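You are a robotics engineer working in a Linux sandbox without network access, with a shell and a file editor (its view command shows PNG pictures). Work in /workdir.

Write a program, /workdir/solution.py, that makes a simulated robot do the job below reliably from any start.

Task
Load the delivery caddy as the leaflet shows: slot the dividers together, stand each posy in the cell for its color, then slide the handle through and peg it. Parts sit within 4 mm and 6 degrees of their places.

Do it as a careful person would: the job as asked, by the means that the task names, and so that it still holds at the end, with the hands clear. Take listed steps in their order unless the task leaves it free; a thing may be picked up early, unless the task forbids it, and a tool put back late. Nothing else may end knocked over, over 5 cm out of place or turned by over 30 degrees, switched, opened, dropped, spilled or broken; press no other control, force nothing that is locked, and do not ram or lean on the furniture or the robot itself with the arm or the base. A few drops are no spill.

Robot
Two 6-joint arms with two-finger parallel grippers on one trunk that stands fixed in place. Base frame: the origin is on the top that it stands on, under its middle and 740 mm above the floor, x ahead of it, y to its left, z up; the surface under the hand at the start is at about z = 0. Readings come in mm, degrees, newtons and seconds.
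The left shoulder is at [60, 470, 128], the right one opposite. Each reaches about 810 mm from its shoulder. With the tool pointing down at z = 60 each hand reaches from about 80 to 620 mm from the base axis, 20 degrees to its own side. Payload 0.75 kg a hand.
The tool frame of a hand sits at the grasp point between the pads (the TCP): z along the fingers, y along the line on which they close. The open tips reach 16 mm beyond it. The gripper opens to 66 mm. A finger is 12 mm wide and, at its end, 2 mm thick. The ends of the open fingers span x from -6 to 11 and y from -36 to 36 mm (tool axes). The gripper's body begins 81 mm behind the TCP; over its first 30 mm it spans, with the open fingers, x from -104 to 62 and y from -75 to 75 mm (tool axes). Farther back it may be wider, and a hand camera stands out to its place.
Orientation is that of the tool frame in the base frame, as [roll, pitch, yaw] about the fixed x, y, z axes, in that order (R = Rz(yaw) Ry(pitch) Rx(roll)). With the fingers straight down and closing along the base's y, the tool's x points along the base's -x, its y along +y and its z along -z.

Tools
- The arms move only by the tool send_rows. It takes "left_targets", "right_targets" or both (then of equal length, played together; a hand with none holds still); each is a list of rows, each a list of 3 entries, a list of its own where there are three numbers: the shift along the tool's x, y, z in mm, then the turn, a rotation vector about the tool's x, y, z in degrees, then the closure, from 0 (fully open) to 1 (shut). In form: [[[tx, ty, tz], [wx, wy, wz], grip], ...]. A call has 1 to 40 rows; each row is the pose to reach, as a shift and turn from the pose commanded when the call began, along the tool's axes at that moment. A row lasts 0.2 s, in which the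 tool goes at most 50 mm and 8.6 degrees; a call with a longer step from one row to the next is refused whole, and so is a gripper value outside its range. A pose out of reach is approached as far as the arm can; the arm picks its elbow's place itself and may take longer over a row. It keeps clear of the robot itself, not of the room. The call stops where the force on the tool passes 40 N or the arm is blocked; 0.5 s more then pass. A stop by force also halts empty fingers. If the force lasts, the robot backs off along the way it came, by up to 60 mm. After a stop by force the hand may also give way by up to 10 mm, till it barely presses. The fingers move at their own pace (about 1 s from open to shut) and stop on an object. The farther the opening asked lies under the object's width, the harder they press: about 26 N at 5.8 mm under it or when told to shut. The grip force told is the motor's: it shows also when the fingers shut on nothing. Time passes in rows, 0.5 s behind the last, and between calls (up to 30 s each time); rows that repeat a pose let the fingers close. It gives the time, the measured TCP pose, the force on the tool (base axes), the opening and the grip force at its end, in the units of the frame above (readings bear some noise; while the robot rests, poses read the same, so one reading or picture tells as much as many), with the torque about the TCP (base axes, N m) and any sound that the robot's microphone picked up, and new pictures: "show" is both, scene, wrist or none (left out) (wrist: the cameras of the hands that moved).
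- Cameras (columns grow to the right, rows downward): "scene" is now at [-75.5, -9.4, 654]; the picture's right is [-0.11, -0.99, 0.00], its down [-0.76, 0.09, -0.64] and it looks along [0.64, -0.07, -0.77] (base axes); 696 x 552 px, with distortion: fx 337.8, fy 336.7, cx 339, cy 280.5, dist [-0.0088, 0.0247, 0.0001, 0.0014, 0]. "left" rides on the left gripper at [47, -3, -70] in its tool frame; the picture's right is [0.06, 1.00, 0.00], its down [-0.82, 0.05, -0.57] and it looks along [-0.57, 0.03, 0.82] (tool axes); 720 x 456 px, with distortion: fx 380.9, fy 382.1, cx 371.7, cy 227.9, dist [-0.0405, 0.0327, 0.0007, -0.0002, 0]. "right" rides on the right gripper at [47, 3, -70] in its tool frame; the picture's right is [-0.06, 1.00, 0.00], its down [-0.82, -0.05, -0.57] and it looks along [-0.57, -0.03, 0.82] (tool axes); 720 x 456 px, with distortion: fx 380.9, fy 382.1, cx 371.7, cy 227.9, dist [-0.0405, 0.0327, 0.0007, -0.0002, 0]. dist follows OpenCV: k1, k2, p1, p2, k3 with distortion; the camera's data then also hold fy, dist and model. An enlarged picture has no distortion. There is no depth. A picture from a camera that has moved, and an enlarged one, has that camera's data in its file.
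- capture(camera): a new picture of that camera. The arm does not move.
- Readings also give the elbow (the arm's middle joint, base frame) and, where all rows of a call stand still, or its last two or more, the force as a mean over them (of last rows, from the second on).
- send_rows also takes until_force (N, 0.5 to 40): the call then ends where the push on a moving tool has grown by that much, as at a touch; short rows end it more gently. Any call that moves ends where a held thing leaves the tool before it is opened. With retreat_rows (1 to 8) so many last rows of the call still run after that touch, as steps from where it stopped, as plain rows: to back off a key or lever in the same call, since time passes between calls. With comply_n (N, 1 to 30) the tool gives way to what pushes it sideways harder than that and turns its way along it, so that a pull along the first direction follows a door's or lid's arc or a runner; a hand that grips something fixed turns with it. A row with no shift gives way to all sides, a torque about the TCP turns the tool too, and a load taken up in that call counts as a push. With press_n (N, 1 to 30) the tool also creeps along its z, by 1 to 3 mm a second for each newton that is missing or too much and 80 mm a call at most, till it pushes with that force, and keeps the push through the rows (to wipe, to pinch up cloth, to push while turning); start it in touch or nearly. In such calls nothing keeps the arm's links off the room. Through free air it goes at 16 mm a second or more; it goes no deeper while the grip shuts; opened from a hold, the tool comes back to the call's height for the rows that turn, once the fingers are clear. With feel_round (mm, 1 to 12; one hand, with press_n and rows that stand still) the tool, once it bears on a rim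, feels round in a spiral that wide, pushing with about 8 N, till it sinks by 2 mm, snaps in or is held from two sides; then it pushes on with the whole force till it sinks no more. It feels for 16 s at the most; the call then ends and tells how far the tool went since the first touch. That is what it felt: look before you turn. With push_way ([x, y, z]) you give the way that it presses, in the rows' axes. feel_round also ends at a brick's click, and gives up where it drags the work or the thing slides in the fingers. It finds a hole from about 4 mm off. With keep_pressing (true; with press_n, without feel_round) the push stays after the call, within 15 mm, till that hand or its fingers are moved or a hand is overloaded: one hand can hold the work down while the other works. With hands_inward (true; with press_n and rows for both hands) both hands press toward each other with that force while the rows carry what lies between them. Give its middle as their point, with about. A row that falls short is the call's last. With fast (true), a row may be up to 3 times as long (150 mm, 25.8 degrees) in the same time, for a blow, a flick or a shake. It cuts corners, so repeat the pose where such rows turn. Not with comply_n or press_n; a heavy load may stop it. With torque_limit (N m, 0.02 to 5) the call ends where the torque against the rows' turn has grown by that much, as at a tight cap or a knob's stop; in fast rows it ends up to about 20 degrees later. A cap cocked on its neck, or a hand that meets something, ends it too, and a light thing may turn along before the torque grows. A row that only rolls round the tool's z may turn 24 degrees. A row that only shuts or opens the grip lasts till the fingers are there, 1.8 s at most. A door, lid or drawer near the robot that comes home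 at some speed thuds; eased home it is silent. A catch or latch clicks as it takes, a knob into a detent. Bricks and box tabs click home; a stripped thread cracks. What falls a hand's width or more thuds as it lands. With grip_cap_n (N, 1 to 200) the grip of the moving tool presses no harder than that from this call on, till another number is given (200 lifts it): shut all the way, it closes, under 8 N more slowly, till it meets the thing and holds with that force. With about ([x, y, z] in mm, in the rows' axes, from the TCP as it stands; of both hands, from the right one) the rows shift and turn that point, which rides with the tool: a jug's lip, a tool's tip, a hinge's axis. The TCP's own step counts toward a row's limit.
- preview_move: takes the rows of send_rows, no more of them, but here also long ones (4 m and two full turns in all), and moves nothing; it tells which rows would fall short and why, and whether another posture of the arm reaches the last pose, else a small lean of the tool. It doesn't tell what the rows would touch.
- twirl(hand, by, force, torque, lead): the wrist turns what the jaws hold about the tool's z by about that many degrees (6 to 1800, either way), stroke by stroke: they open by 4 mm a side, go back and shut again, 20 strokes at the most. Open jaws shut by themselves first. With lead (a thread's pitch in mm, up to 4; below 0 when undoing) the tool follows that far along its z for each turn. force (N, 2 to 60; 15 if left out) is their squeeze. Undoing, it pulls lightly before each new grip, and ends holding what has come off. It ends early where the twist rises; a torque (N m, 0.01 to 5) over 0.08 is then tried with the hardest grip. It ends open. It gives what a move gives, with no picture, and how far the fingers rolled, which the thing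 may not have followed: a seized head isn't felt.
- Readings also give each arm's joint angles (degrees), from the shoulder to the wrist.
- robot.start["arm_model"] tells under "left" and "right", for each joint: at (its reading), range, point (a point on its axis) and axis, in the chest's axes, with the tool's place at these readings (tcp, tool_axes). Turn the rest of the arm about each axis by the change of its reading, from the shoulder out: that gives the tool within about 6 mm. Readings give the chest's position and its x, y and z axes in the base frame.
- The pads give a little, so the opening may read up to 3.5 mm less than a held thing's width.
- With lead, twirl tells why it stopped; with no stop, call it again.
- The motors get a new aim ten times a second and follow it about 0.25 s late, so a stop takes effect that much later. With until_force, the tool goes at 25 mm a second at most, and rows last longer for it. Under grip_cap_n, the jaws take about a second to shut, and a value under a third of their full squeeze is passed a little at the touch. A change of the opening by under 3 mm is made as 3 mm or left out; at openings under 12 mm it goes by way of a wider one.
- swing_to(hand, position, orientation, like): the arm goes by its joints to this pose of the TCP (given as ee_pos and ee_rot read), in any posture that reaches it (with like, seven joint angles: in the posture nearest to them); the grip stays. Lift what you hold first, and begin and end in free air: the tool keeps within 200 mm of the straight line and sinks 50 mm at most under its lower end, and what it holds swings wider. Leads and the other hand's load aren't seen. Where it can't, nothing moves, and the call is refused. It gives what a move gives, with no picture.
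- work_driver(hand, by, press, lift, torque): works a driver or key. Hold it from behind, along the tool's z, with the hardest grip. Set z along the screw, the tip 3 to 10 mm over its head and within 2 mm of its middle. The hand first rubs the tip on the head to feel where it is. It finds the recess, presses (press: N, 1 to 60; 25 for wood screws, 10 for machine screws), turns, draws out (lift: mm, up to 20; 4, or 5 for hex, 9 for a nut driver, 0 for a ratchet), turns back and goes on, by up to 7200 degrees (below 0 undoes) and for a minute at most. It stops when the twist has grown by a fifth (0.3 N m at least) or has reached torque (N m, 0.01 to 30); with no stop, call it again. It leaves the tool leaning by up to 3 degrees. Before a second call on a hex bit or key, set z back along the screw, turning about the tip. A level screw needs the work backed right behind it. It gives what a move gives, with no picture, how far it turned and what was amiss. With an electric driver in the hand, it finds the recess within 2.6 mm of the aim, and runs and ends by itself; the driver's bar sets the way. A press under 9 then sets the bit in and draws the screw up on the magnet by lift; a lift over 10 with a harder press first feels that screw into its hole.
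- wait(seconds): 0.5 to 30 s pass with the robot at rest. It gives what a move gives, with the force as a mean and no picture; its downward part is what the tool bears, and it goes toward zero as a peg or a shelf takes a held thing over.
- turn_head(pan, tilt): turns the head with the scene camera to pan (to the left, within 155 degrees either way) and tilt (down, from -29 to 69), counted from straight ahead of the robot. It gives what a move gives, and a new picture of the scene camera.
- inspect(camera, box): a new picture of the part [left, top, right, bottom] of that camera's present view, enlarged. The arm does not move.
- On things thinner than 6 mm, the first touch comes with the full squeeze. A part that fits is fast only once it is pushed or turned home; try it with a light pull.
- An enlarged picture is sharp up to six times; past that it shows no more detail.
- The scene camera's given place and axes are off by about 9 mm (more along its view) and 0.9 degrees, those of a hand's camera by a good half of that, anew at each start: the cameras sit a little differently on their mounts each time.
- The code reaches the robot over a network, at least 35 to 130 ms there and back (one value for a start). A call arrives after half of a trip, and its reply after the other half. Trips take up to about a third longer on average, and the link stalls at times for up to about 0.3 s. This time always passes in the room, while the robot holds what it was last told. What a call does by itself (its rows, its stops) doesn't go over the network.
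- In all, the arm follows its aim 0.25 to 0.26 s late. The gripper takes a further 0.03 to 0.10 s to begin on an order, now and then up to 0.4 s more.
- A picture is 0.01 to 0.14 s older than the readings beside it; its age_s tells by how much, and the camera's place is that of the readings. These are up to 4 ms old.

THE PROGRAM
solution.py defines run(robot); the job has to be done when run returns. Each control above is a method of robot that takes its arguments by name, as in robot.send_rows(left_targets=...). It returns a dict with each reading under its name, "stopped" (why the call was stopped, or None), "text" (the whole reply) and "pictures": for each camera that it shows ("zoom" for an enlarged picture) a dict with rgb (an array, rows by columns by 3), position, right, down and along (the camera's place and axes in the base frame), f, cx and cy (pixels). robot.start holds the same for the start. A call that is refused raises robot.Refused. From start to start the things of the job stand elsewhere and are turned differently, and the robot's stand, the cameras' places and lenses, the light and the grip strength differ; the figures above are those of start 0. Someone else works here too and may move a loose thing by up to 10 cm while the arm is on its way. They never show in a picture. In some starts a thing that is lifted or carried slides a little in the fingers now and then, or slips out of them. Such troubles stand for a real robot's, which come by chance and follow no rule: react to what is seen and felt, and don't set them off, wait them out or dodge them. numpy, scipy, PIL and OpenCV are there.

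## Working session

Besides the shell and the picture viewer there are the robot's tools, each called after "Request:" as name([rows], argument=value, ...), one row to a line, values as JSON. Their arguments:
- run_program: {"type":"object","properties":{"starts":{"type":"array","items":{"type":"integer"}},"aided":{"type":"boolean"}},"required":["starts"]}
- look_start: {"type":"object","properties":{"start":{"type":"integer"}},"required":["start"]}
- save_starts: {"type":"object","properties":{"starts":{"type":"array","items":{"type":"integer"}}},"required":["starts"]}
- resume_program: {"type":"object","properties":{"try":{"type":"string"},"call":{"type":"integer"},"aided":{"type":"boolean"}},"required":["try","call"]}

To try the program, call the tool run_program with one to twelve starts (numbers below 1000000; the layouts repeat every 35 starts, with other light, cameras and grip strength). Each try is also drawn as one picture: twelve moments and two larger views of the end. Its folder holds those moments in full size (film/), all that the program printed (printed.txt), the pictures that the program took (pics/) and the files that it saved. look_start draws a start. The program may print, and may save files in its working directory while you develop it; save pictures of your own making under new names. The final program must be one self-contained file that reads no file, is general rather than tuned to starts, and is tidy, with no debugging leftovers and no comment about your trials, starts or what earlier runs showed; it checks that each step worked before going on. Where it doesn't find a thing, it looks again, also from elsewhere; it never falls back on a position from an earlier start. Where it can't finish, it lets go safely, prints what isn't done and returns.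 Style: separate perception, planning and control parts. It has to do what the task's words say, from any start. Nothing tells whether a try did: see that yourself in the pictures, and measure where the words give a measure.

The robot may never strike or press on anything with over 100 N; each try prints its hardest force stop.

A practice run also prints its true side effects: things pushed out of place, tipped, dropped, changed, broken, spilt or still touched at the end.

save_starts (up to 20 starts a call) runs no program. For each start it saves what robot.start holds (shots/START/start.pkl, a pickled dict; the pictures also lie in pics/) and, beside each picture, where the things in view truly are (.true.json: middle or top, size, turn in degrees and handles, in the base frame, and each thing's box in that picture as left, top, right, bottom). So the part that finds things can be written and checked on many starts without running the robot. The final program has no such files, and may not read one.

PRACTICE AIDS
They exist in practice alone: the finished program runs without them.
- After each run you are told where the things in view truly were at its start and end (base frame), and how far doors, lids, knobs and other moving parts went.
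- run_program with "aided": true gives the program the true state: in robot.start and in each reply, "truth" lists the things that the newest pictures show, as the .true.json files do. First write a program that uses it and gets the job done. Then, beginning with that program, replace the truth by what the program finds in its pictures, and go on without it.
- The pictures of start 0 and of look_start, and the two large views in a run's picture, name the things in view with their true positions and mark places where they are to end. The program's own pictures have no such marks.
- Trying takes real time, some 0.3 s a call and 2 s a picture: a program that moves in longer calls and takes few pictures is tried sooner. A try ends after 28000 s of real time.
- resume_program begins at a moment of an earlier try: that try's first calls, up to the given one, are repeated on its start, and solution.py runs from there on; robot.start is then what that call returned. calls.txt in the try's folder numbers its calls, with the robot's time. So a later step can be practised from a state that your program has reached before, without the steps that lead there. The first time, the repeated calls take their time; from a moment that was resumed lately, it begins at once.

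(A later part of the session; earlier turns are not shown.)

```bash
cd /workdir/dev && cat src/f_detect.py src/f_find.py src/f_scene.py
```

```text
# ======================================================================================
# Perception: the table, and what stands on it
# ======================================================================================
TONES = np.array([[1 / 3, 1 / 3, 1 / 3], [1, -1, 0], [0, 1, -1]], np.float32).T


def tints(view):
    """Brightness, red over green and green over blue (logarithms) against the bare table's, which
    changes smoothly from place to place with the light; and that change from its usual look."""
    tones = view.log @ TONES
    size = view.size * 640 // view.size[0]
    small = cv2.GaussianBlur(cv2.resize(tones, size, interpolation=cv2.INTER_AREA), (0, 0), 1.0)
    pixels = (np.stack(np.meshgrid(*map(np.arange, size)), -1) + 0.5) * view.size / size - 0.5
    x, y = np.clip((view.on_level(pixels, 0)[:, :2] - (330, 0)) / (400, 700), -1, 1).T
    change = norm(np.hypot(cv2.Sobel(small, -1, 1, 0), cv2.Sobel(small, -1, 0, 1)) / (0.36, 0.09, 0.11), axis=2)
    smooth = (change < 1) & (np.maximum(abs(x), abs(y)) < 1).reshape(change.shape) & (view.at(view.blind, pixels) == 0)
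    smooth = cv2.morphologyEx(smooth.astype(np.uint8), cv2.MORPH_OPEN, np.ones((3, 3)))
    _, labels, stats, _ = cv2.connectedComponentsWithStats(smooth, connectivity=4)
    if len(stats) < 2:
        return 0 * tones, 0 * tones
    terms, sample = np.polynomial.legendre.legvander2d(x, y, (2, 4)), np.flatnonzero(smooth)[::5]
    a, b = terms[sample], small.reshape(-1, 3)[sample]
    weight = 1.0 * (labels.ravel()[sample] == 1 + stats[1:, 4].argmax())
    stiffness = np.diag([0] + [0.001] * 4 + [0.004] * 10)
    for slack in (2, 1.5, 1, 1, 1):
        table = np.linalg.solve(a.T @ (a * weight[:, None]) + stiffness * weight.sum(), a.T @ (b * weight[:, None]))
        weight = 1 / (1 + (((b - a @ table) / (0.2, 0.03, 0.04) / slack) ** 2).sum(1)) ** 2
    local = cv2.resize((terms @ table).reshape(small.shape).astype(np.float32), view.size)
    return tones - local, local - np.median(b[weight >= 0.3 * weight.max()], axis=0)


class Clutter:
    """The room that things other than the kit may take up: as much as their outlines allow."""

    LOW, CELLS, STEP = np.array([-100.0, -800.0, 5.0]), (100, 160, 40), 10.0
    TALLEST = 300.0

    def __init__(self):
        self.field = np.full(self.CELLS, self.TALLEST)

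    def carve(self, view, things):
        tint = tints(view)[0]
        bare = (norm(tint[..., 1:] / (0.06, 0.08), axis=2) < 1) & (np.abs(tint[..., 0] + 0.2) < 0.45)
        per_mm = view.focal[0] / 750
        known = view.blind.copy()
        for thing in things:
            for piece in thing.shape.pieces:
                view.cover(apply(thing.pose, piece), 6 * per_mm, known)
        strange = (~bare & (known == 0)).astype(np.uint8)
        for operation, width in ((cv2.MORPH_OPEN, 7), (cv2.MORPH_CLOSE, 24)):
            strange = cv2.morphologyEx(strange, operation, np.ones((int(width * per_mm) + 1,) * 2))
        points = self.LOW + self.STEP * np.moveaxis(np.indices(self.CELLS), 0, -1)
        pixels = view.project(points)
        possible = ((pixels[..., :1, :] > 0) & (pixels[..., :1, :] < view.size)).all(-1)
        possible = possible & (points[..., 0] > 0) & (points[..., 2] < self.TALLEST)
        seen, hidden = (np.cumprod(possible & (view.at(mask, pixels) > 0), axis=2).sum(2).astype(np.uint8)
                        for mask in (strange, strange | known))
        heights = np.minimum(hidden, cv2.dilate(seen, np.ones((3, 11))))
        solid = np.arange(self.CELLS[2]) < heights[..., None]
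        solid[-1] = True
        self.field = self.STEP * np.where(solid, 0.5 - distance_transform_edt(solid), distance_transform_edt(~solid) - 0.5)

    def distance(self, points):
        return map_coordinates(self.field, np.moveaxis((points - self.LOW) / self.STEP, -1, 0), order=1, mode="nearest")


# ======================================================================================
# Perception: finding the parts of the kit by their colours and their edges
# ======================================================================================
TINTS = {"teal": (-0.35, -0.24), "wood": (0.15, 0.18), "card": (0.06, 0.11), "red": (0.64, -0.02),
         "white": (-0.085, -0.095), "pink": (0.52, -0.38), "purple": (0.15, -0.67), "yellow": (0.2, 0.98)}

Looks = namedtuple("Looks", "marks rests yaws spread quality")


def lattice(xs, ys, zs):
    return np.array(list(itertools.product(xs, ys, zs)), float)


def divider_looks(half):
    return Looks([("card", 1, lattice(np.linspace(8 - half, half - 8, 8), [0], (6, 22, 38)))],
                 [shift(0, 22, 2) @ turn(90 * X)], range(0, 360, 6), (5, 5, 1, 1, 1, 3), 0.68)


# Marks are (colour, weight, points); None stands for the thing's own colour, and points with a
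# negative weight lie outside it. Rests are the ways it can lie on the table, the usual one first.
LOOKS = {
    "caddy": Looks([("teal", 1, np.vstack([lattice(range(-120, 121, 30), (-66, 66), (8, 50)), lattice((-131, 131), [0], (60, 100, 130))])),
                    ("teal", -0.5, np.vstack([lattice(range(-120, 121, 40), [-82], [0]), lattice(range(-80, 81, 40), [82], [RIM])]))],
                   [np.eye(4)], range(-180, 0, 4), (6, 6, 0, 0, 0, 3), 0.6),
    "rack": Looks([("wood", 1, lattice(range(-128, 129, 32), (-44, -18, 18, 44), [12])),
                   ("wood", -0.5, np.vstack([lattice(range(-120, 121, 40), (-62, 62), [0]), lattice((-150, 150), (-40, 0, 40), [0])]))],
                  [np.eye(4)], range(0, 360, 4), (7, 7, 1, 0.2, 0.2, 2.5), 0.66),
    "posy": Looks([("white", 0.5, np.vstack([circle(19, 6, 6), circle(17, 36, 6)])), (None, 0.5, circle(11, 107, 8)),
                   ("white", -0.25, circle(38, 10, 12)), (None, -0.25, circle(32, 118, 12))],
                  [np.eye(4), shift(-40, 0, 26) @ turn(90 * Y)], range(0, 360, 10), (4, 4, 1, 0.3, 0.3, 5), 0.66),
    "bar": Looks([("wood", 1, lattice(range(-160, 161, 16), [0], [0])),
                  ("wood", -0.7, np.vstack([lattice(range(-150, 151, 50), (-28, 28), [0]), lattice((-186, 186), [0], [0])]))],
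                 [shift(9 * Z), shift(9 * Z) @ turn(90 * X)], range(0, 180, 2), (6, 6, 1, 0.2, 0.2, 1.5), 0.8),
    "peg block": Looks([("card", 1, lattice(range(-38, 39, 19), (-11, 11), (8, 30))),
                        ("card", -0.6, np.vstack([lattice((-30, 0, 30), (-30, 30), (0, 34)), lattice((-58, 58), [0], (0, 34))]))],
                       [np.eye(4)], range(0, 180, 10), (4, 4, 1, 0.2, 0.2, 5), 0.72),
    "peg": Looks([("red", 1, np.vstack([circle(4.5, 4, 4), circle(4.5, 16, 4), lattice([0], [0], (-4, -10, -16, -21))])),
                  ("red", -0.5, np.vstack([circle(9, -14, 4), lattice([0], [0], (29, -33))]))],
                 [shift(8 * Z) @ turn(90 * Y), shift(20 * Z) @ turn(180 * Y)], range(0, 360, 12), (2.5, 2.5, 1, 1, 1, 7), 0.66),
    "long divider": divider_looks(125), "short divider": divider_looks(61),
}


class Search:
    """Looks for things that rest on the table, in a wide view of it."""

    STEP, PAD = 3.0, 66
    GRID = np.stack(np.meshgrid(np.arange(-90, 760, STEP), np.arange(-620, 720, STEP), [0], indexing="ij"), -1)[:, :, 0]

    def __init__(self, view):
        self.view, self.likeness = view, {}
        tint, light = (image[..., 1:] for image in tints(view))
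        for name, usual in TINTS.items():       # a thing may catch any part of the table's local light
            off = tint - np.float32(usual)
            missed = np.clip(-(off * light).sum(2) / ((light ** 2).sum(2) + 1e-6), 0, 1)[..., None]
            self.likeness[name] = np.exp(-(norm(off + missed * light, axis=2) / (0.35 * norm(usual) + 0.025)) ** 4)

    def colour_match(self, thing, others):
        """The share of the thing that is in sight, and how well the worst of its colours shows there."""
        shares, matches = [], []
        for colour, weight, points in LOOKS[thing.kind].marks:
            if weight > 0:
                points = apply(thing.pose, points)
                shown = self.view.shows(points, others)
                likeness = self.view.at(self.likeness[colour or thing.colour], self.view.project(points[shown]))
                shares.append(shown.mean())
                matches.append(likeness.sum() / (len(likeness) + 0.5))
        return min(shares), min(matches)

    def outline_match(self, shape, rest, places):
        """How well the picture's edges follow a round shape that stands at each of the places."""
        eye = apply(inv(rest), (450, 0, 600))
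        points, tangents = shape.edges_from(eye)
        facing = np.flatnonzero(~shape.hides(points, eye))[::3]
        poses = rotations(2, heading((self.view.eye - places).T)) @ rest
        pixels, ahead = (self.view.project(apply(poses, p[facing]) + places[:, None]) for p in (points, points + tangents))
        return self.view.edge_support(pixels, (ahead - pixels)[..., ::-1] * [-1, 1], 5.0).mean(1)

    def guesses(self, kind, colour, rest, known, how_many):
        """The resting poses that match best in colour, in what the known things leave unexplained."""
        looks, view, hidden, layers = LOOKS[kind], self.view, self.view.blind.copy(), {}
        hidden[[0, -1]] = hidden[:, [0, -1]] = 1
        for thing in known:
            for piece in thing.shape.pieces:
                view.cover(apply(thing.pose, piece), 1, hidden)

        def layer(name, level):
            if (name, level) not in layers:
                seen = view.at(np.where(hidden, 0.3, self.likeness[name]), view.project(self.GRID + level * Z))
                layers[name, level] = np.pad(seen.astype(np.float32), self.PAD)
            return layers[name, level]

        round_here = isinstance(SHAPES[kind], TurnedShape) and abs(rest[2, 2]) > 0.9
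        yaws = [0] if round_here else looks.yaws
        scores = np.zeros((len(yaws), *self.GRID.shape[:2]), np.float32)
        for score, yaw in zip(scores, yaws):
            for name, weight, points in looks.marks:
                for i, j, k in np.rint(apply(flat_pose(0, 0, yaw) @ rest, points) / self.STEP).astype(int):
                    seen = layer(name or colour, k * self.STEP)[self.PAD + i:, self.PAD + j:]
                    score += weight / len(points) * seen[:score.shape[0], :score.shape[1]]
        if round_here:
            hopeful = scores[0] > 0.3
            scores[0, hopeful] += 1.5 * (self.outline_match(SHAPES[kind], rest, self.GRID[hopeful]) - 0.3)
        for _ in range(how_many):
            n, i, j = np.unravel_index(scores.argmax(), scores.shape)
            if scores[n, i, j] < 0.38:
                return
            yield shift(self.GRID[i, j]) @ flat_pose(0, 0, yaws[n]) @ rest
            alike = np.cos(np.radians(np.subtract(yaws, yaws[n]))) > 0.7
            scores[alike, max(0, i - 5):i + 6, max(0, j - 5):j + 6] = 0

    def finds(self, kind, shape, colours, rests, known):
        """Things of the kind that rest in one of these ways and are not known yet, the likeliest first."""
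        looks, rated = LOOKS[kind], []
        for colour, (rank, rest) in itertools.product(colours, enumerate(rests)):
            for pose in self.guesses(kind, colour, rest, known, 24 if colour == "white" else 10):
                fit = locate([self.view], shape, pose, looks.spread, known)
                thing = Thing(kind, fit.pose, colour)
                match = self.colour_match(thing, known)[1]
                if fit.merit > looks.quality and fit.share > 0.4 and match > 0.35:
                    rated.append((fit.merit + 0.2 * match - 0.03 * rank, thing))
        return [thing for _, thing in sorted(rated, key=lambda pair: -pair[0])]


# ======================================================================================
# Perception: keeping the picture of the scene up to date
# ======================================================================================
class Astray(Setback):
    """A thing is not where it was last seen."""


class Scene:
    """What is known about the things on the table."""

    def __init__(self, rig):
        self.rig, self.caddy, self.clutter, self.surveyed = rig, Thing("caddy"), Clutter(), False
        rack = Thing("rack")
        self.kit = [self.caddy, rack, Thing("peg block"), Thing("bar"), Thing("peg"), Thing("peg")]
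        self.kit += [Thing("posy", colour=colour) for colour in BACK_ROW + FRONT_ROW]
        self.kit += [Thing(kind, carrier=rack, seat=seat) for kind, seat in PACKING]

    @property
    def things(self):
        return [t for t in self.kit if t.pose is not None]

    def others(self, thing):
        return [t for t in self.things if t is not thing]

    def riders(self, carrier):
        return [t for t in self.kit if t.carrier is carrier]

    def on_table(self):
        return [t for t in self.things if t.carrier is None and t not in self.rig.held()]

    def spare(self, step):
        return [t for t in self.things if (t.kind, t.colour) == (step.kind, step.colour) and t.carrier is not self.caddy]

    def move(self, thing, pose):
        """Notes a new pose, or None for an unknown one, for the thing and all that sits in it."""
        thing.pose = pose
        for rider in self.riders(thing):
            rider.pose = None if pose is None else pose @ rider.seat

    def loaded_shape(self, thing):
        parts = [(np.eye(4), thing.shape)] + [(rider.seat, rider.shape) for rider in self.riders(thing)]
        if len(parts) == 1:
            return thing.shape
        return Shape(np.vstack([apply(seat, shape.edges) for seat, shape in parts]),
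                     [apply(seat, piece) for seat, shape in parts for piece in shape.pieces], thing.shape.blocks, spacing=4.0)

    def level(self, view):
        """Corrects the scene camera's mount so that the caddy stands flat on the table."""
        guesses = Search(view).guesses("caddy", None, np.eye(4), [], 6)
        fit = max((locate([view], self.caddy.shape, pose, (9, 9, 9, 1, 1, 3)) for pose in guesses),
                  key=lambda f: f.merit, default=Fit(None))
        if fit.good():
            close = self.rig.look("scene", apply(fit.pose, self.caddy.shape.corners))
            fit = locate([close], self.caddy.shape, fit.pose, (6, 6, 6, 1, 1, 1))
        if not fit.good(0.75):
            raise Astray("the caddy is not in sight")
        self.move(self.caddy, flat_pose(*fit.pose[:2, 3], heading(fit.pose[:, 0])))
        self.rig.scene_mount = inv(view.told) @ self.caddy.pose @ inv(fit.pose) @ view.pose
        self.rig.place_view("scene", view)

    def update(self, view, anew=False):
        """Forgets the things that are missing from the view (or anew, all that it shows well),
        and looks in it for all that have no known place."""
        search = Search(view)
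        for thing in self.on_table():
            share, match = search.colour_match(thing, self.others(thing))
            if share > (0.3 if self.riders(thing) else 0.7) and (anew or match < 0.25):
                self.move(thing, None)
        for kind in 2 * list(LOOKS):        # what is found in the first round explains what it hides
            lost = [t for t in self.kit if t.kind == kind and t.pose is None and t.carrier is None]
            if lost:
                colours, rests = dict.fromkeys(t.colour for t in lost), LOOKS[kind].rests[:1 + self.surveyed]
                for found in search.finds(kind, self.loaded_shape(lost[0]), colours, rests, self.things):
                    thing = next((t for t in lost if t.colour == found.colour and t.pose is None), None)
                    if thing and not any(overlap(found, other) for other in self.things):
                        self.move(thing, found.pose)

    def survey(self):
        """Takes in the whole table; the arms have to be out of the way."""
        view = self.rig.panorama()
        if not self.surveyed:
            self.level(view)
        self.update(view, anew=self.surveyed)
        self.clutter.carve(view, self.things)
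        self.surveyed = True

    def glance(self):
        """Checks by their colours that the things in sight are still in their places."""
        search = Search(self.rig.look("scene"))
        for thing in self.on_table():
            share, match = search.colour_match(thing, self.others(thing))
            if share > 0.7 and match < 0.15:
                raise Astray(f"the {thing} has been moved")

    def find(self, views, thing, spread, pivot=None, quality=0.6, scales=(1, 3)):
        """Fits the thing near where it should be, and if that fails, farther around."""
        fits = []
        for scale in scales:
            fits.append(locate(views, thing.shape, thing.pose, np.multiply(spread, scale), self.others(thing), pivot))
            if fits[-1].good(quality + 0.15):
                break
        fit = max(fits, key=lambda f: f.merit)
        if not fit.good(quality):
            raise Astray(f"the {thing} is not where it was expected")
        self.move(thing, fit.pose)

    def check_before_grasp(self, arm, thing):
        """Measures a thing anew, from the hand that is about to take it."""
        views = [self.rig.look(arm.hand, thing.corners), self.rig.look("scene", thing.corners, 60)]
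        try:
            self.find(views, thing, (3, 3, 1, 0.3, 0.3, 5 if isinstance(thing.shape, TurnedShape) else 1))
        except Astray:
            self.move(thing.carrier or thing, None)
            raise

    def check_caddy(self, view=None):
        """Measures the caddy anew, and tells how far it has moved."""
        before = self.caddy.corners
        self.find([view or self.rig.look("scene", before)], self.caddy, (2.5, 2.5, 0, 0, 0, 0.8), quality=0.62)
        return norm(self.caddy.corners - before, axis=1).max()

    def caddy_views(self, things):
        """Pictures of the caddy and the things. The caddy is found anew, and each camera set by it."""
        corners = np.vstack([t.corners for t in [self.caddy] + things])
        views = [self.rig.look(camera, corners) for camera in ("scene",) + HANDS]
        self.check_caddy(views[0])
        for view in views[1:]:
            fit = camera_from_caddy(view, self.caddy, (1, 1, 1, 0.3, 0.3, 0.3), self.others(self.caddy))
            if fit.good(0.6, 80):
                view.pose = fit.pose
        return views

    def check_in_hand(self, arm):
        """Measures anew how the thing sits in the fingers, against the caddy."""
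        views = self.caddy_views([arm.held])
        self.find(views, arm.held, (2, 1.5, 2, 1.5, 3, 1), arm.pose @ shift(PAD_X, 0, 9), 0.5, (1, 3, 6))
        arm.hold = inv(arm.pose) @ arm.held.pose

    def check_seat(self, views, thing, step):
        """Measures a thing that was let go in the caddy, and tells whether it sits in its place."""
        try:
            self.find(views, thing, (1.5, 1.5, 1.5, 1, 1, 1), quality=0.5)
        except Astray:
            thing.carrier = thing.pose = None
            return False
        thing.seat = inv(self.caddy.pose) @ thing.pose
        off = inv(step.seat) @ thing.seat
        middle = (thing.shape.low + thing.shape.high) / 2
        axes = [2] if isinstance(thing.shape, TurnedShape) else [0, 2]
        seated = norm(apply(off, middle) - middle) < 3.5 and np.abs(off[axes, axes]).min() > np.cos(np.radians(5))
        thing.carrier = self.caddy if seated else None
        return seated


def overlap(thing, other):
    inner = np.vstack([points for _, weight, points in LOOKS[thing.kind].marks if weight > 0])
    return other.shape.distance(apply(inv(other.pose) @ thing.pose, inner)).min() < 0
```

```bash
cd /workdir/dev && cat src/g_plan.py src/h_control.py
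```

```text
# ======================================================================================
# Planning: how each part can be held and how it goes in
# ======================================================================================
STANDOFF = 55.0                 # how far behind a grasp the open hand stops to look

Grips = namedtuple("Grips", "poses widths prices symmetries force lift")
Stage = namedtuple("Stage", "pose look tolerance")
Offers = namedtuple("Offers", "prices postures")    # of holding a thing, for each symmetry and grip
Pick = namedtuple("Pick", "arm grip width")
Insert = namedtuple("Insert", "arm stages")
Lay = namedtuple("Lay", "arm pose")
HandOver = namedtuple("HandOver", "arm pose pick")


def grip(point, lean, overhang, roll=0.0):
    """The tool's pose in a thing's frame, the fingertips reaching past the point by the overhang."""
    return shift(point) @ turn(X * roll) @ pointing(0, lean) @ shift(-PAD_X, 0, overhang - 16)


def grips_from(entries, symmetries, force, lift):
    """From (pose, width, price) entries; lift is how far the thing is first raised straight up."""
    return Grips(*(np.array(column) for column in zip(*entries)), symmetries, force, lift)


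def divider_grips(places):
    upright = [(grip((x, 0, 34), lean, 8), 4, abs(x) / 100 + (lean / 60) ** 2)
               for x in places for lean in range(-30, 61, 15)]
    flat = [(grip((x, 0, 22), lean, 0.5, roll), DIVIDER_HEIGHT, 3 + abs(x) / 100 + abs(lean) / 20)
            for x in places for lean in (0, 20) for roll in (90, -90)]
    return grips_from(upright + flat, rotations(2, [0, 180]), 200, 50)


GRIPS = {
    "long divider": divider_grips((-84, -42, -21, 21, 42, 84)),
    "short divider": divider_grips((-36, -24, 24, 36)),
    "posy": grips_from([(grip((0, 0, 68), lean, 8), 28, price) for lean, price in
                        ((0, 1.0), (45, 0), (55, 0), (65, 0.1), (80, 0.3))], rotations(2, range(0, 360, 10)), 20, 50),
    "bar": grips_from([(grip((x, 0, 0), lean, 5), 18, (lean / 60) ** 2) for x in (153, -153) for lean in range(-30, 46, 15)],
                      np.array([turn(180 * axis) for axis in (0 * X, X, Y, Z)]), 200, 35),
    "peg": grips_from([(grip((0, 0, 11), side * lean, 4), 16, 0.2 * (side < 0)) for lean in range(50, 131, 10) for side in (1, -1)]
                      + [(grip((0, 0, -3), 0, 4, roll), SHANK + 20, 4) for roll in (90, -90)], rotations(2, range(0, 360, 10)), 20, 22),
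}


def ways_in(step, handle):
    """The alternative ways to a step's seat: stages of the thing's pose in the caddy's frame. At
    some the cameras look; at those with a tolerance it hangs free and is brought that close."""
    def stage(*offset, look=False, tolerance=None, spin=(0, 0, 0)):
        return Stage(step.seat @ shift(offset) @ turn(spin), look, tolerance)

    if step.kind == "long divider":     # lowered askew past the posts, then swung in above the ribs
        return [[stage(0, 0, 72, spin=Z * skew), stage(0, 0, 52, spin=Z * skew * 0.7, tolerance=1.2),
                 stage(0, 0, 51, look=True, tolerance=1.4), stage(0, 0, 35), stage(0, 0, 22, look=True), stage(0, 0, -0.5)]
                for skew in (20, -20)]
    if step.kind == "short divider":    # one corner dips in and feels for its wall, then the other follows
        return [[stage(3 * s, 0, 66, spin=Y * -5 * s), stage(3 * s, 0, 57, spin=Y * -5 * s, tolerance=1.2),
                 stage(3 * s, 0, 46, spin=Y * -5 * s), stage(-2.6 * s, 0, 45, spin=Y * -5 * s),
                 stage(-2.6 * s, 0, 35, spin=Y * -1 * s), stage(0, 0, 30, look=True), stage(0, 0, 14), stage(0, 0, -0.5)]
                for s in (1, -1)]
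    if step.kind == "posy":
        return [[stage(0, 0, 72), stage(0, 0, 52, tolerance=1.5), stage(0, 0, 36),
                 stage(0, 0, 7, look=True, tolerance=1.2), stage(0, 0, -0.5)]]
    if step.kind == "bar":
        return [[stage(s * 326, 0, 0), stage(s * 309, 0, 0, tolerance=1.6), stage(s * 292, 0, 0),
                 stage(s * 280, 0, 0, look=True), stage(s * 200, 0, 0), stage(s * 130, 0, 0), stage(s * 60, 0, 0, look=True),
                 stage(s * 47, 0, 0, tolerance=1.8), stage(s * 30, 0, 0), stage(s * 18, 0, 0, look=True),
                 stage(0, 0, 0, tolerance=1.5)] for s in (1, -1)]
    side = np.sign(step.seat[0, 3])
    x, y, z = handle[:3, 3] + PEG_HOLE * side * np.sign(handle[0, 0]) * handle[:3, 0] + 9 * Z - step.seat[:3, 3]
    return [[stage(x + side * 6, y, z + 46), stage(x, y, z + 31, tolerance=1.1), stage(x, y, z + 15, look=True),
             stage(0, y, z)]]


# ======================================================================================
# Planning: postures, clearance, routes and the next move
# ======================================================================================
def strain(q):
    """How awkward postures are: 0 for easy ones, infinite where the arm must not go."""
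    least, low = np.array([[-70, -70, 27, -160, 12, -165], [-40, -25, 50, -100, 30, -135]])
    high, most = np.array([[110, 55, 138, 100, 100, 135], [140, 66, 162, 160, 117, 165]])
    beyond = np.maximum((low - q) / (low - least), (q - high) / (most - high)).clip(0, None)
    return np.where((beyond <= 1).all(-1), 2 * (beyond ** 2).sum(-1), np.inf)


def hand_balls(opening):
    """Centres, for each opening given, and radii of the balls that stand for a hand."""
    balls = np.vstack([FINGERS[1].balls, FINGERS[-1].balls, HAND_BODY.balls])
    sides = np.repeat([0.5, -0.5, 0], [len(FINGERS[1].balls)] * 2 + [len(HAND_BODY.balls)])
    return balls[:, :3] + np.multiply.outer(opening, np.outer(sides, Y)), balls[:, 3]


def clearance(centres, radii, obstacles, enough=25.0):
    """The least gap between each set of balls and the obstacles, counted up to what is enough."""
    radii = np.broadcast_to(radii, centres.shape[:-1])
    gaps, reach = np.full(radii.shape, enough), radii[..., None] + enough
    low, high = (centres - reach).reshape(-1, 3).min(0), (centres + reach).reshape(-1, 3).max(0)
    for thing in obstacles:
        shape = thing.shape
        box = apply(thing.pose, cuboid(*np.c_[shape.low, shape.high].ravel()))
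        if (box.max(0) > low).all() and (box.min(0) < high).all():
            local = (centres - thing.position) @ thing.pose[:3, :3]
            near = ((local > shape.low - reach) & (local < shape.high + reach)).all(-1)
            gaps[near] = np.minimum(gaps[near], shape.distance(local[near]) - radii[near])
    return gaps.min(-1)


class Planner:
    """Chooses arms, grips and routes in the scene as it was last seen."""

    DETOUR = 3.0                # the price of setting a thing down or handing it over on the way
    SLIP = 0.12                 # how far a carried thing may swing in the fingers, in radians
    ROOM = np.array([18.0, 20.0, 140.0])    # kept in transit from things, from clutter and from the table

    def __init__(self, rig, scene):
        self.rig, self.scene, self.random = rig, scene, np.random.default_rng(0)

    def obstacles(self, but=None):
        return self.rig.fixtures() + [thing for thing in self.scene.things if thing is not but]

    def gaps(self, arm, q, opening, obstacles, load=None):
        """Gaps of the arm at these joints to the obstacles, to unknown clutter and to the table."""
        upper, fore, tool = (arm.model.base @ link for link in arm.model.chain(q + arm.model.errors[:6]))
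        (centres, radii), own = hand_balls(opening), np.inf
        if load:
            carried = apply(arm.hold, load.shape.balls[:, :3])
            swollen = load.shape.balls[:, 3] + self.SLIP * norm(carried, axis=1)
            own = clearance(apply(inv(upper) @ tool, carried), swollen, [Thing("upper arm", np.eye(4), shape=UPPER_ARM_BODY)])
            centres, radii = np.vstack([centres, carried]), np.r_[radii, swollen]
        centres = np.concatenate([apply(tool, centres), apply(fore, FOREARM_BODY.balls[:, :3])], axis=-2)
        radii = np.r_[radii, FOREARM_BODY.balls[:, 3]]
        return np.stack([np.minimum(clearance(centres, radii, obstacles), own),
                         (self.scene.clutter.distance(centres) - radii).min(-1), (centres[..., 2] - radii).min(-1)], -1)

    def offers(self, arm, thing, poses, grips, widths):
        """What it costs to take the thing through the poses, the open hand coming or going at the last."""
        carried = np.array(poses) @ (GRIPS[thing.kind].symmetries[:, None] @ grips)[:, :, None]
        backed = carried[:, :, -1:] @ np.array([shift(-f * STANDOFF * Z) for f in (0.33, 0.66, 1)])
        paths = np.concatenate([carried, backed], axis=2)
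        q, slant = arm.model.joints(paths), np.abs(paths[..., -1, 2, 1])
        prices = strain(q).max(-1) + 8 * slant
        fit = np.isfinite(prices) & (np.ptp(q, axis=-2).max(-1) < 100) & ((paths @ [0, 0, -100, 1])[..., 2].min(-1) > 50)
        fit &= slant < 0.6 + paths[..., -1, 2, 3] / 800
        prices[~fit] = np.inf
        if fit.any():
            opening = np.broadcast_to(open_for(widths), fit.shape)[fit][:, None]
            things, clutter, table = self.gaps(arm, q[fit], opening, self.obstacles(but=thing)).min(1).T
            crowding = 4 * np.exp(-things.clip(-3, None) / 3) + (10 - clutter).clip(0, None) / 8
            prices[fit] += np.where((things > -2) & (table > -1), crowding + 6 * (things < 0.5), np.inf)
        return Offers(prices, np.nan_to_num(q[:, :, 0]))

    def rest_offers(self, arm, thing, pose, grips, widths):
        return self.offers(arm, thing, [shift(GRIPS[thing.kind].lift * Z) @ pose, pose], grips, widths)

    def way_offers(self, arm, thing, ways, grips, widths):
        """The offers of all the ways, one after the other."""
        offers = [self.offers(arm, thing, [self.scene.caddy.pose @ way[i].pose for i in (0, len(way) // 2, -1)], grips, widths)
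                  for way in ways]
        return Offers(*(np.vstack(column) for column in zip(*offers)))

    def free_spots(self, thing):
        """Poses in which the thing can rest on bare table between the arms, well spread."""
        rest = LOOKS[thing.kind].rests[0]
        yaws = [0] if thing.kind == "posy" else range(0, 360, 45)
        places = np.array(list(itertools.product(range(100, 480, 15), range(-240, 241, 15))))
        poses = np.array([[flat_pose(x, y, yaw) @ rest for yaw in yaws] for x, y in places])
        centres, radii = apply(poses, thing.shape.balls[:, :3]), thing.shape.balls[:, 3]
        room = np.minimum(clearance(centres, radii, self.obstacles(but=thing), 40.0),
                          (self.scene.clutter.distance(centres) - radii).min(-1))
        merit, chosen = room.max(1) - 0.1 * np.abs(places[:, 1]) - 0.05 * np.abs(places[:, 0] - 180), []
        for i in np.argsort(-merit):
            if len(chosen) < (10 if thing.kind == "posy" else 4) and all(norm(places[i] - places[j]) > 70 for j in chosen):
                chosen.append(i)
        return poses[chosen][room[chosen] > 12]

    def next_move(self, thing, ways, directly=True):
        """The price of bringing the thing to the end of one of the ways, and the first move of that."""
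        grips, arms = GRIPS[thing.kind], list(self.rig.arms.values())
        holder = next((arm for arm in arms if arm.held is thing), None)
        if holder:
            poses, widths = inv(holder.hold)[None], np.array([holder.opening])
            starts = {holder: Offers(np.zeros((1, 1)), holder.q[None, None])}
        else:
            poses, widths = grips.poses, grips.widths
            starts = self.pickups(thing, thing.pose, arms)
        options = [(np.inf, None, None)]
        for arm, start in starts.items() if directly else ():
            price, (s, e, g) = cheapest_carry(start, self.way_offers(arm, thing, ways, poses, widths))
            way, symmetry = ways[e // len(grips.symmetries)], grips.symmetries[e % len(grips.symmetries)]
            options.append((price, (s, g), Insert(arm, [stage._replace(pose=stage.pose @ symmetry) for stage in way])))
        if starts and min(option[0] for option in options) > min(s.prices.min() for s in starts.values()) + self.DETOUR:
            ends = {arm: self.way_offers(arm, thing, ways, grips.poses, grips.widths) for arm in arms}
            detours = self.hand_overs if "divider" in thing.kind else self.stopovers
            if any(np.isfinite(end.prices).any() for end in ends.values()):
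                options += detours(thing, starts, poses, widths, ends)
        price, index, move = min(options, key=lambda option: option[0])
        if move and not holder:
            move = Pick(move.arm, grips.symmetries[index[0]] @ poses[index[1]], widths[index[1]])
        return price, move

    def pickups(self, thing, pose, arms):
        """The offers of those arms that can take the thing from a resting pose."""
        grips = GRIPS[thing.kind]
        offers = {arm: self.rest_offers(arm, thing, pose, grips.poses, grips.widths) for arm in arms}
        return {arm: Offers(o.prices + grips.prices, o.postures) for arm, o in offers.items() if np.isfinite(o.prices).any()}

    def busy_parts(self, thing, move):
        """The arm's parts and the thing, at each of the poses between which the move takes place."""
        model, hold = move.arm.model, inv(move.grip) if isinstance(move, Pick) else move.arm.hold
        if isinstance(move, Insert):
            poses = [self.scene.caddy.pose @ move.stages[i].pose for i in (0, -1)]
        else:
            poses = [shift(z * Z) @ (thing if isinstance(move, Pick) else move).pose for z in (0, 60)]
        return [part for pose in poses for part in
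                [Thing(thing.kind, pose)] + model.parts(model.joints(pose @ inv(hold)), FULL_OPENING) if np.isfinite(part.pose).all()]

    def stopovers(self, thing, starts, poses, widths, ends):
        """Options of setting the thing down where it can be taken anew."""
        able = [arm for arm, end in ends.items() if np.isfinite(end.prices).any()]
        for spot in self.free_spots(thing):
            onward = min([20.0] + [cheapest_carry(again, ends[arm])[0] for arm, again in self.pickups(thing, spot, able).items()])
            for arm, start in starts.items():
                price, (s, e, g) = cheapest_carry(start, self.rest_offers(arm, thing, spot, poses, widths))
                yield price + onward + self.DETOUR, (s, g), Lay(arm, spot @ GRIPS[thing.kind].symmetries[e])

    def hand_overs(self, thing, starts, poses, widths, ends):
        """Options of passing the thing to the other hand, high above the table."""
        grips = GRIPS[thing.kind]
        for (giver, start), yaw, roll in itertools.product(starts.items(), range(0, 180, 30), (0, 60, -60)):
            taker, station = self.rig.other(giver), flat_pose(240, 0, yaw, 260) @ turn(X * roll)
            given = self.offers(giver, thing, [station], poses, widths).prices + start.prices.min(0)
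            taken = (self.offers(taker, thing, [station], grips.poses, grips.widths).prices
                     + np.minimum(ends[taker].prices.min(0), 20) + grips.prices)
< truncated lines 235-315 >
...+ away * [0.08, 0.1, 0.6] * care).min(1), self.ROOM * care)
            return all((self.gaps(arm, q[::n], opening, obstacles, arm.held) >= needed[::n]).all() for n in (7, 1))

        along = arm.model.tool(np.nan_to_num(self.leg(arm, *ends)))
        anchors = along[np.linspace(0, len(along) - 1, 5).astype(int)]
        anchors[:, :3, 3] = 0
        anchors = list(zip(np.linspace(*end_places, 5), anchors))
        sway = (0, 0, 30) if arm.held and arm.held.kind == "posy" else (18, 18, 25)
        for care, scattered, stride in ((1.0, 8, 1000), (1.0, 30, 60), (0.7, 50, 30), (0.4, 80, 20)):
            lifts = [shift(place + z * Z) @ pose for place, pose in anchors for z in (40, 80, 130, 190)]
            lifts += [shift(place) @ pose @ shift(-70 * Z) for place, pose in anchors]
            lifts += [shift(place + self.random.uniform((-150, -120, 20), (80, 120, 270))) @ turn(self.random.normal(0, sway)) @ pose
                      for place, pose in anchors * scattered]
            nodes = arm.model.joints(np.array(lifts))
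            nodes = nodes[np.isfinite(strain(nodes))]
            nodes = np.vstack([ends] + [q for q in nodes if clear(np.array([q, q]), care)])
            lengths = norm((nodes[:, None] - nodes) * [1, 1, 1, 0.5, 0.5, 0.4], axis=2)
            lengths, legs = 12 + lengths + lengths ** 2 / stride, {}
            for _ in range(100 + 5 * scattered):
                reached, before = dijkstra(lengths, indices=0, return_predecessors=True)
                if np.isinf(reached[1]):
                    break
                hops, node = [], 1
                while node:
                    hops, node = [(before[node], node)] + hops, before[node]
                for i, j in [hop for hop in hops if hop not in legs]:
                    legs[i, j] = self.leg(arm, nodes[i], nodes[j])
                    if not clear(legs[i, j], care):
                        lengths[i, j] = lengths[j, i] = np.inf
                        break
                else:
                    return [legs[hop] for hop in hops]
        raise Setback(f"there is no clear route for the {arm.hand} arm")


def open_for(width):
    """The opening with which the fingers come to a grip of that width, and leave it."""
    return np.interp(width, (4, 16, 18, 28, 46), (21, 29, 35, 51, 62))


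def cheapest_carry(start, end):
    """The least price of carrying a thing from one set of offers to another, much turning being
    dear; and the index of its start, of its end and of its grip."""
    def windings(q):
        return np.stack([q[..., 5] + 0.8 * q[..., 3] - q[..., 0], 0.8 * q[..., 3]], -1) / 160

    prices = start.prices[:, None] + end.prices + ((windings(start.postures)[:, None] - windings(end.postures)) ** 2).sum(-1)
    return prices.min(), np.unravel_index(prices.argmin(), prices.shape)


# ======================================================================================
# Control
# ======================================================================================
class Stopped(Setback):
    """The robot ended a call early."""


class Arm:
    """Drives one arm along joint paths, allowing for the friction and the sag of its joints."""

    ROW_SHIFT, ROW_TURN, ROWS = 49.0, 8.5, 40

    def __init__(self, rig, hand):
        self.rig, self.hand = rig, hand
        self.command = self.read_pose()
        self.model = ArmModel(hand, inv(self.command) @ told_pose(rig.robot.start["pictures"][hand]))
        self.closure = 0.0
        self.load = np.zeros(6)         # lasting part of the command's offset, per joint
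        self.wander = np.zeros(6)       # passing part
        self.held, self.hold = None, None   # the thing in the fingers and its pose in the tool's frame
        self.taken_from = None          # the pose in which that thing rested
        self.in_step = False            # whether self.command is known to be the robot's own

    def read_pose(self):
        pose = shift(self.rig.readings[self.hand + "_ee_pos"])
        pose[:3, :3] = Rotation.from_euler("xyz", self.rig.readings[self.hand + "_ee_rot"], degrees=True).as_matrix()
        return pose

    @property
    def q(self):
        coarse = np.delete(self.rig.readings[self.hand + "_joint angles"], 2)
        fine = self.model.solve(self.read_pose())
        return 0.7 * fine + 0.3 * coarse if np.all(np.abs(fine - coarse) < 1) else coarse

    @property
    def pose(self):
        return self.model.tool(self.q)

    @property
    def opening(self):
        return self.rig.readings[self.hand + "_opening"]

    def parts(self):
        return self.model.parts(self.q, self.opening)

    def send(self, commands, **options):
        """Plays commanded poses as rows, dividing steps that are too long for one."""
        poses = []
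        for before, after in zip([self.command] + list(commands), commands):
            step = twist_of(inv(before) @ after)
            n = int(max(norm(step[:3]) / self.ROW_SHIFT, norm(step[3:]) / self.ROW_TURN)) + 1
            poses += list(between(before, after, np.arange(1, n + 1) / n))
        for first in range(0, len(poses), self.ROWS):
            part = np.array(poses[first:first + self.ROWS])
            rows = [[t[:3].tolist(), t[3:].tolist(), self.closure] for t in twist_of(inv(self.command) @ part).round(4)]
            reply = self.rig.call("send_rows", **{self.hand + "_targets": rows}, **options)
            self.command = part[-1]
            if reply["stopped"] or "out of reach" in reply["text"]:
                self.command, self.in_step = self.model.chain(self.q + self.model.friction(self.q)[0])[2], False
            if self.held and self.opening < 1.2:
                thing, self.held = self.held, None
                thing.pose = None
                raise Stopped(f"the {thing} slipped out of the {self.hand} hand")
            if reply["stopped"] or "out of reach" in reply["text"]:
                raise Stopped(f"the {self.hand} arm stopped: {reply['stopped'] or 'out of reach'}")

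    def resynchronise(self):
        """Gives the arm an absolute command where it is; only in free air."""
        self.command = self.model.chain(self.q + self.model.friction(self.q)[0])[2]
        self.rig.call("swing_to", hand=self.hand, position=self.command[:3, 3].tolist(),
                      orientation=Rotation.from_matrix(self.command[:3, :3]).as_euler("xyz", degrees=True).tolist(),
                      like=list(self.rig.readings[self.hand + "_joint angles"]))
        self.in_step = True

    def follow(self, path, rest=0, learn=True):
        """Moves through joint readings, one a row. Each joint is commanded at the edge of its
        friction band on the side that it goes to; what is left over at the end is learnt."""
        start, path = self.q, np.atleast_2d(path)
        if np.isnan(path).any():
            raise Setback(f"a pose is out of the {self.hand} arm's reach")
        way = np.clip(np.diff(np.vstack([start, path]), axis=0) / 0.04, -1, 1)
        middle, half = self.model.friction(path)
        wander = np.outer(0.88 ** np.arange(1, len(path) + 1), self.wander)
        commands = list(self.model.chain(path + middle + way * half + self.load + wander)[2])
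        self.wander = wander[-1]
        self.send(commands + commands[-1:] * rest)
        if learn:
            short = np.clip(path[-1] - self.q, -1.5, 1.5)
            self.wander = self.wander + 0.7 * short
            self.load = np.clip(self.load + 0.08 * short, -0.6, 0.6)

    def travel(self, legs):
        """Goes along the legs of a route, easing into and out of each."""
        rows = []
        for leg in legs:
            tools = self.model.tool(leg)
            steps = twist_of(inv(tools[:-1]) @ tools[1:])
            pace = np.maximum(norm(steps[:, :3], axis=1) / 38, norm(steps[:, 3:], axis=1) / 7.5) * (1.3 if self.held else 1)
            done = np.r_[0, np.cumsum(pace + 1e-9)]
            speed = np.convolve(np.ones(int(done[-1]) + 1), (0.25, 0.4, 0.25, 0.08, 0.02))
            rows += list(np.array([np.interp(np.cumsum(speed) / speed.sum() * done[-1], done, q) for q in leg.T]).T)
        self.follow(rows)

    def glide(self, pose, step=12.0, spin=5.0, rest=0, learn=True):
        """Moves the tool straight to the pose."""
        gap = twist_of(inv(self.pose) @ pose)
        n = int(max(norm(gap[:3]) / step, norm(gap[3:]) / spin)) + 1
        self.follow(self.model.joints(between(self.pose, pose, np.arange(1, n + 1) / n)), rest, learn)

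    def settle(self, pose, tolerance, points=((0, 0, 0),), axes=np.eye(4), tries=10):
        """Corrects till the points of the tool's frame are within the tolerance (along the given
        axes) of where the pose has them. Tells whether they are."""
        for attempt in range(tries + 1):
            off = (apply(self.pose, points) - apply(pose, points)) @ axes[:3, :3]
            if np.all(np.abs(off) <= tolerance) and norm(turn_of(inv(self.pose) @ pose)) < 1.2:
                return True
            if attempt < tries:
                self.glide(pose)
        return False

    def wiggle(self, pose, way, radius):
        """Circles round the pose, across the way, so that what the hand pushes can find its opening."""
        across = np.linalg.svd([way])[2][1:]
        angles, radii = np.arange(17) * np.pi / 4, radius * np.interp(np.arange(17), (0, 5, 14, 16), (0.4, 1, 1, 0))
        offsets = radii[:, None] * np.c_[np.cos(angles), np.sin(angles)] @ across
        self.follow(self.model.joints(np.array([shift(offset) @ pose for offset in offsets])), learn=False)

    def rest(self):
        self.send([self.command])

    def open_on_the_way(self, opening):
        self.closure = float(np.clip(1 - opening / FULL_OPENING, 0, 1))

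    def set_opening(self, opening, **options):
        self.open_on_the_way(opening)
        self.send([self.command] * 2, **options)


class Rig:
    """The robot: its latest readings, its arms and its cameras."""

    def __init__(self, robot):
        self.robot, self.readings = robot, robot.start
        self.arms = {hand: Arm(self, hand) for hand in HANDS}
        self.scene_mount = np.eye(4)
        self.lenses = {name: View(p, told_pose(p)) for name, p in robot.start["pictures"].items()}

    def call(self, name, **arguments):
        reply = getattr(self.robot, name)(**arguments)
        if "left_ee_pos" in reply:
            self.readings = reply
            for arm in self.arms.values():
                if arm.held:
                    arm.held.pose = arm.pose @ arm.hold
        return reply

    def held(self):
        return [arm.held for arm in self.arms.values() if arm.held]

    def other(self, arm):
        return next(a for a in self.arms.values() if a is not arm)

    def place_view(self, camera, view):
        """Gives the view its true pose and marks what the robot hides in it."""
        if camera == "scene":
            view.pose = view.told @ self.scene_mount
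        else:
            model = self.arms[camera].model
            view.pose = model.tool(model.joints_of_picture(view.told)) @ model.camera
        return view

    def fixtures(self):
        return [Thing("pole", np.eye(4), shape=CAMERA_POLE)] + [arm.model.foot() for arm in self.arms.values()]

    def mask_robot(self, view):
        for part in self.fixtures() + [p for arm in self.arms.values() for p in arm.parts()]:
            distance = max(norm(part.position - view.eye), 60)
            bears_camera = part.kind == "hand" and distance < 120
            for piece in [] if bears_camera else part.shape.pieces:
                view.cover(apply(part.pose, piece), (1.5 if distance < 150 else 3) * view.focal[0] / distance, view.blind)
        return view

    def lens(self, camera, q=None):
        """A view that tells where the camera sees things now, or would with its arm at these joints."""
        lens, arm = self.lenses[camera], self.arms.get(camera)
        lens.pose = arm.model.tool(arm.q if q is None else q) @ arm.model.camera if arm else lens.told @ self.scene_mount
        return lens

    def look(self, camera, points=None, border=12.0):
        """A picture from the camera; with points, enlarged to them and a border (mm) round them."""
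        lens = self.lens(camera)
        picture = None
        if points is not None and lens.depth(points).min() > 20:
            pixels, rim = lens.project(points), border * lens.focal[0] / lens.depth(points).mean()
            low, high = np.clip(pixels.min(0) - rim, 0, lens.size), np.clip(pixels.max(0) + rim, 0, lens.size)
            part = max(((high - low) / lens.size).max(), 1 / 6 if camera == "scene" else 1 / 3)
            if part < 0.85:
                low = np.clip((low + high - part * lens.size) / 2, 0, (1 - part) * lens.size)
                box = np.rint(np.r_[low, low + part * lens.size]).astype(int).tolist()
                picture = self.call("inspect", camera=camera, box=box)["pictures"]["zoom"]
        if picture is None:
            picture = self.call("capture", camera=camera)["pictures"][camera]
        return self.mask_robot(self.place_view(camera, View(picture, None)))

    def panorama(self, columns=3, rows=2):
        """One sharp view of the whole working area, joined from enlarged pictures."""
        lens = self.lens("scene")
        area = lens.project([(x, y, z) for x, reach, z in ((-40, 380, 0), (130, 600, 0), (700, 600, 200)) for y in (reach, -reach)])
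        low, high = np.clip(area.min(0), 0, lens.size), np.clip(area.max(0), 0, lens.size)
        tile = lens.size * ((high - low) / (columns, rows) / lens.size).max() * 1.06
        corners = itertools.product(np.linspace(low[0], high[0] - tile[0], columns), np.linspace(low[1], high[1] - tile[1], rows))
        pictures = [self.call("inspect", camera="scene", box=np.rint(np.r_[c, c + tile]).astype(int).tolist())["pictures"]["zoom"]
                    for c in corners]
        f = 900.0
        cx, cy = (lens.centre - low - 4) * f / lens.focal
        size = ((high - low - 8) * f / lens.focal).astype(int)
        rgb = np.zeros((*size[::-1], 3), np.uint8)
        for p in pictures:
            k = f / p["f"]
            warp = np.array([[k, 0, cx - 0.5 - k * (p["cx"] - 0.5)], [0, k, cy - 0.5 - k * (p["cy"] - 0.5)]])
            part = cv2.warpAffine(np.asarray(p["rgb"]), warp, size, flags=cv2.INTER_CUBIC, borderMode=cv2.BORDER_REPLICATE)
            inside = cv2.warpAffine(np.ones(np.shape(p["rgb"])[:2], np.uint8), warp, size, flags=cv2.INTER_NEAREST) > 0
            shared = inside & rgb.any(2)
            gain = (rgb[shared].sum(0) + 1.0) / (part[shared].sum(0) + 1.0)
            rgb[inside] = np.clip(part[inside] * gain + 0.5, 0, 255)
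        return self.mask_robot(self.place_view("scene", View({**pictures[0], "rgb": rgb, "f": f, "cx": cx, "cy": cy}, None)))

    def aim_head(self, pan, tilt):
        picture = self.call("turn_head", pan=pan, tilt=tilt)["pictures"]["scene"]
        self.lenses["scene"] = View(picture, told_pose(picture))
```

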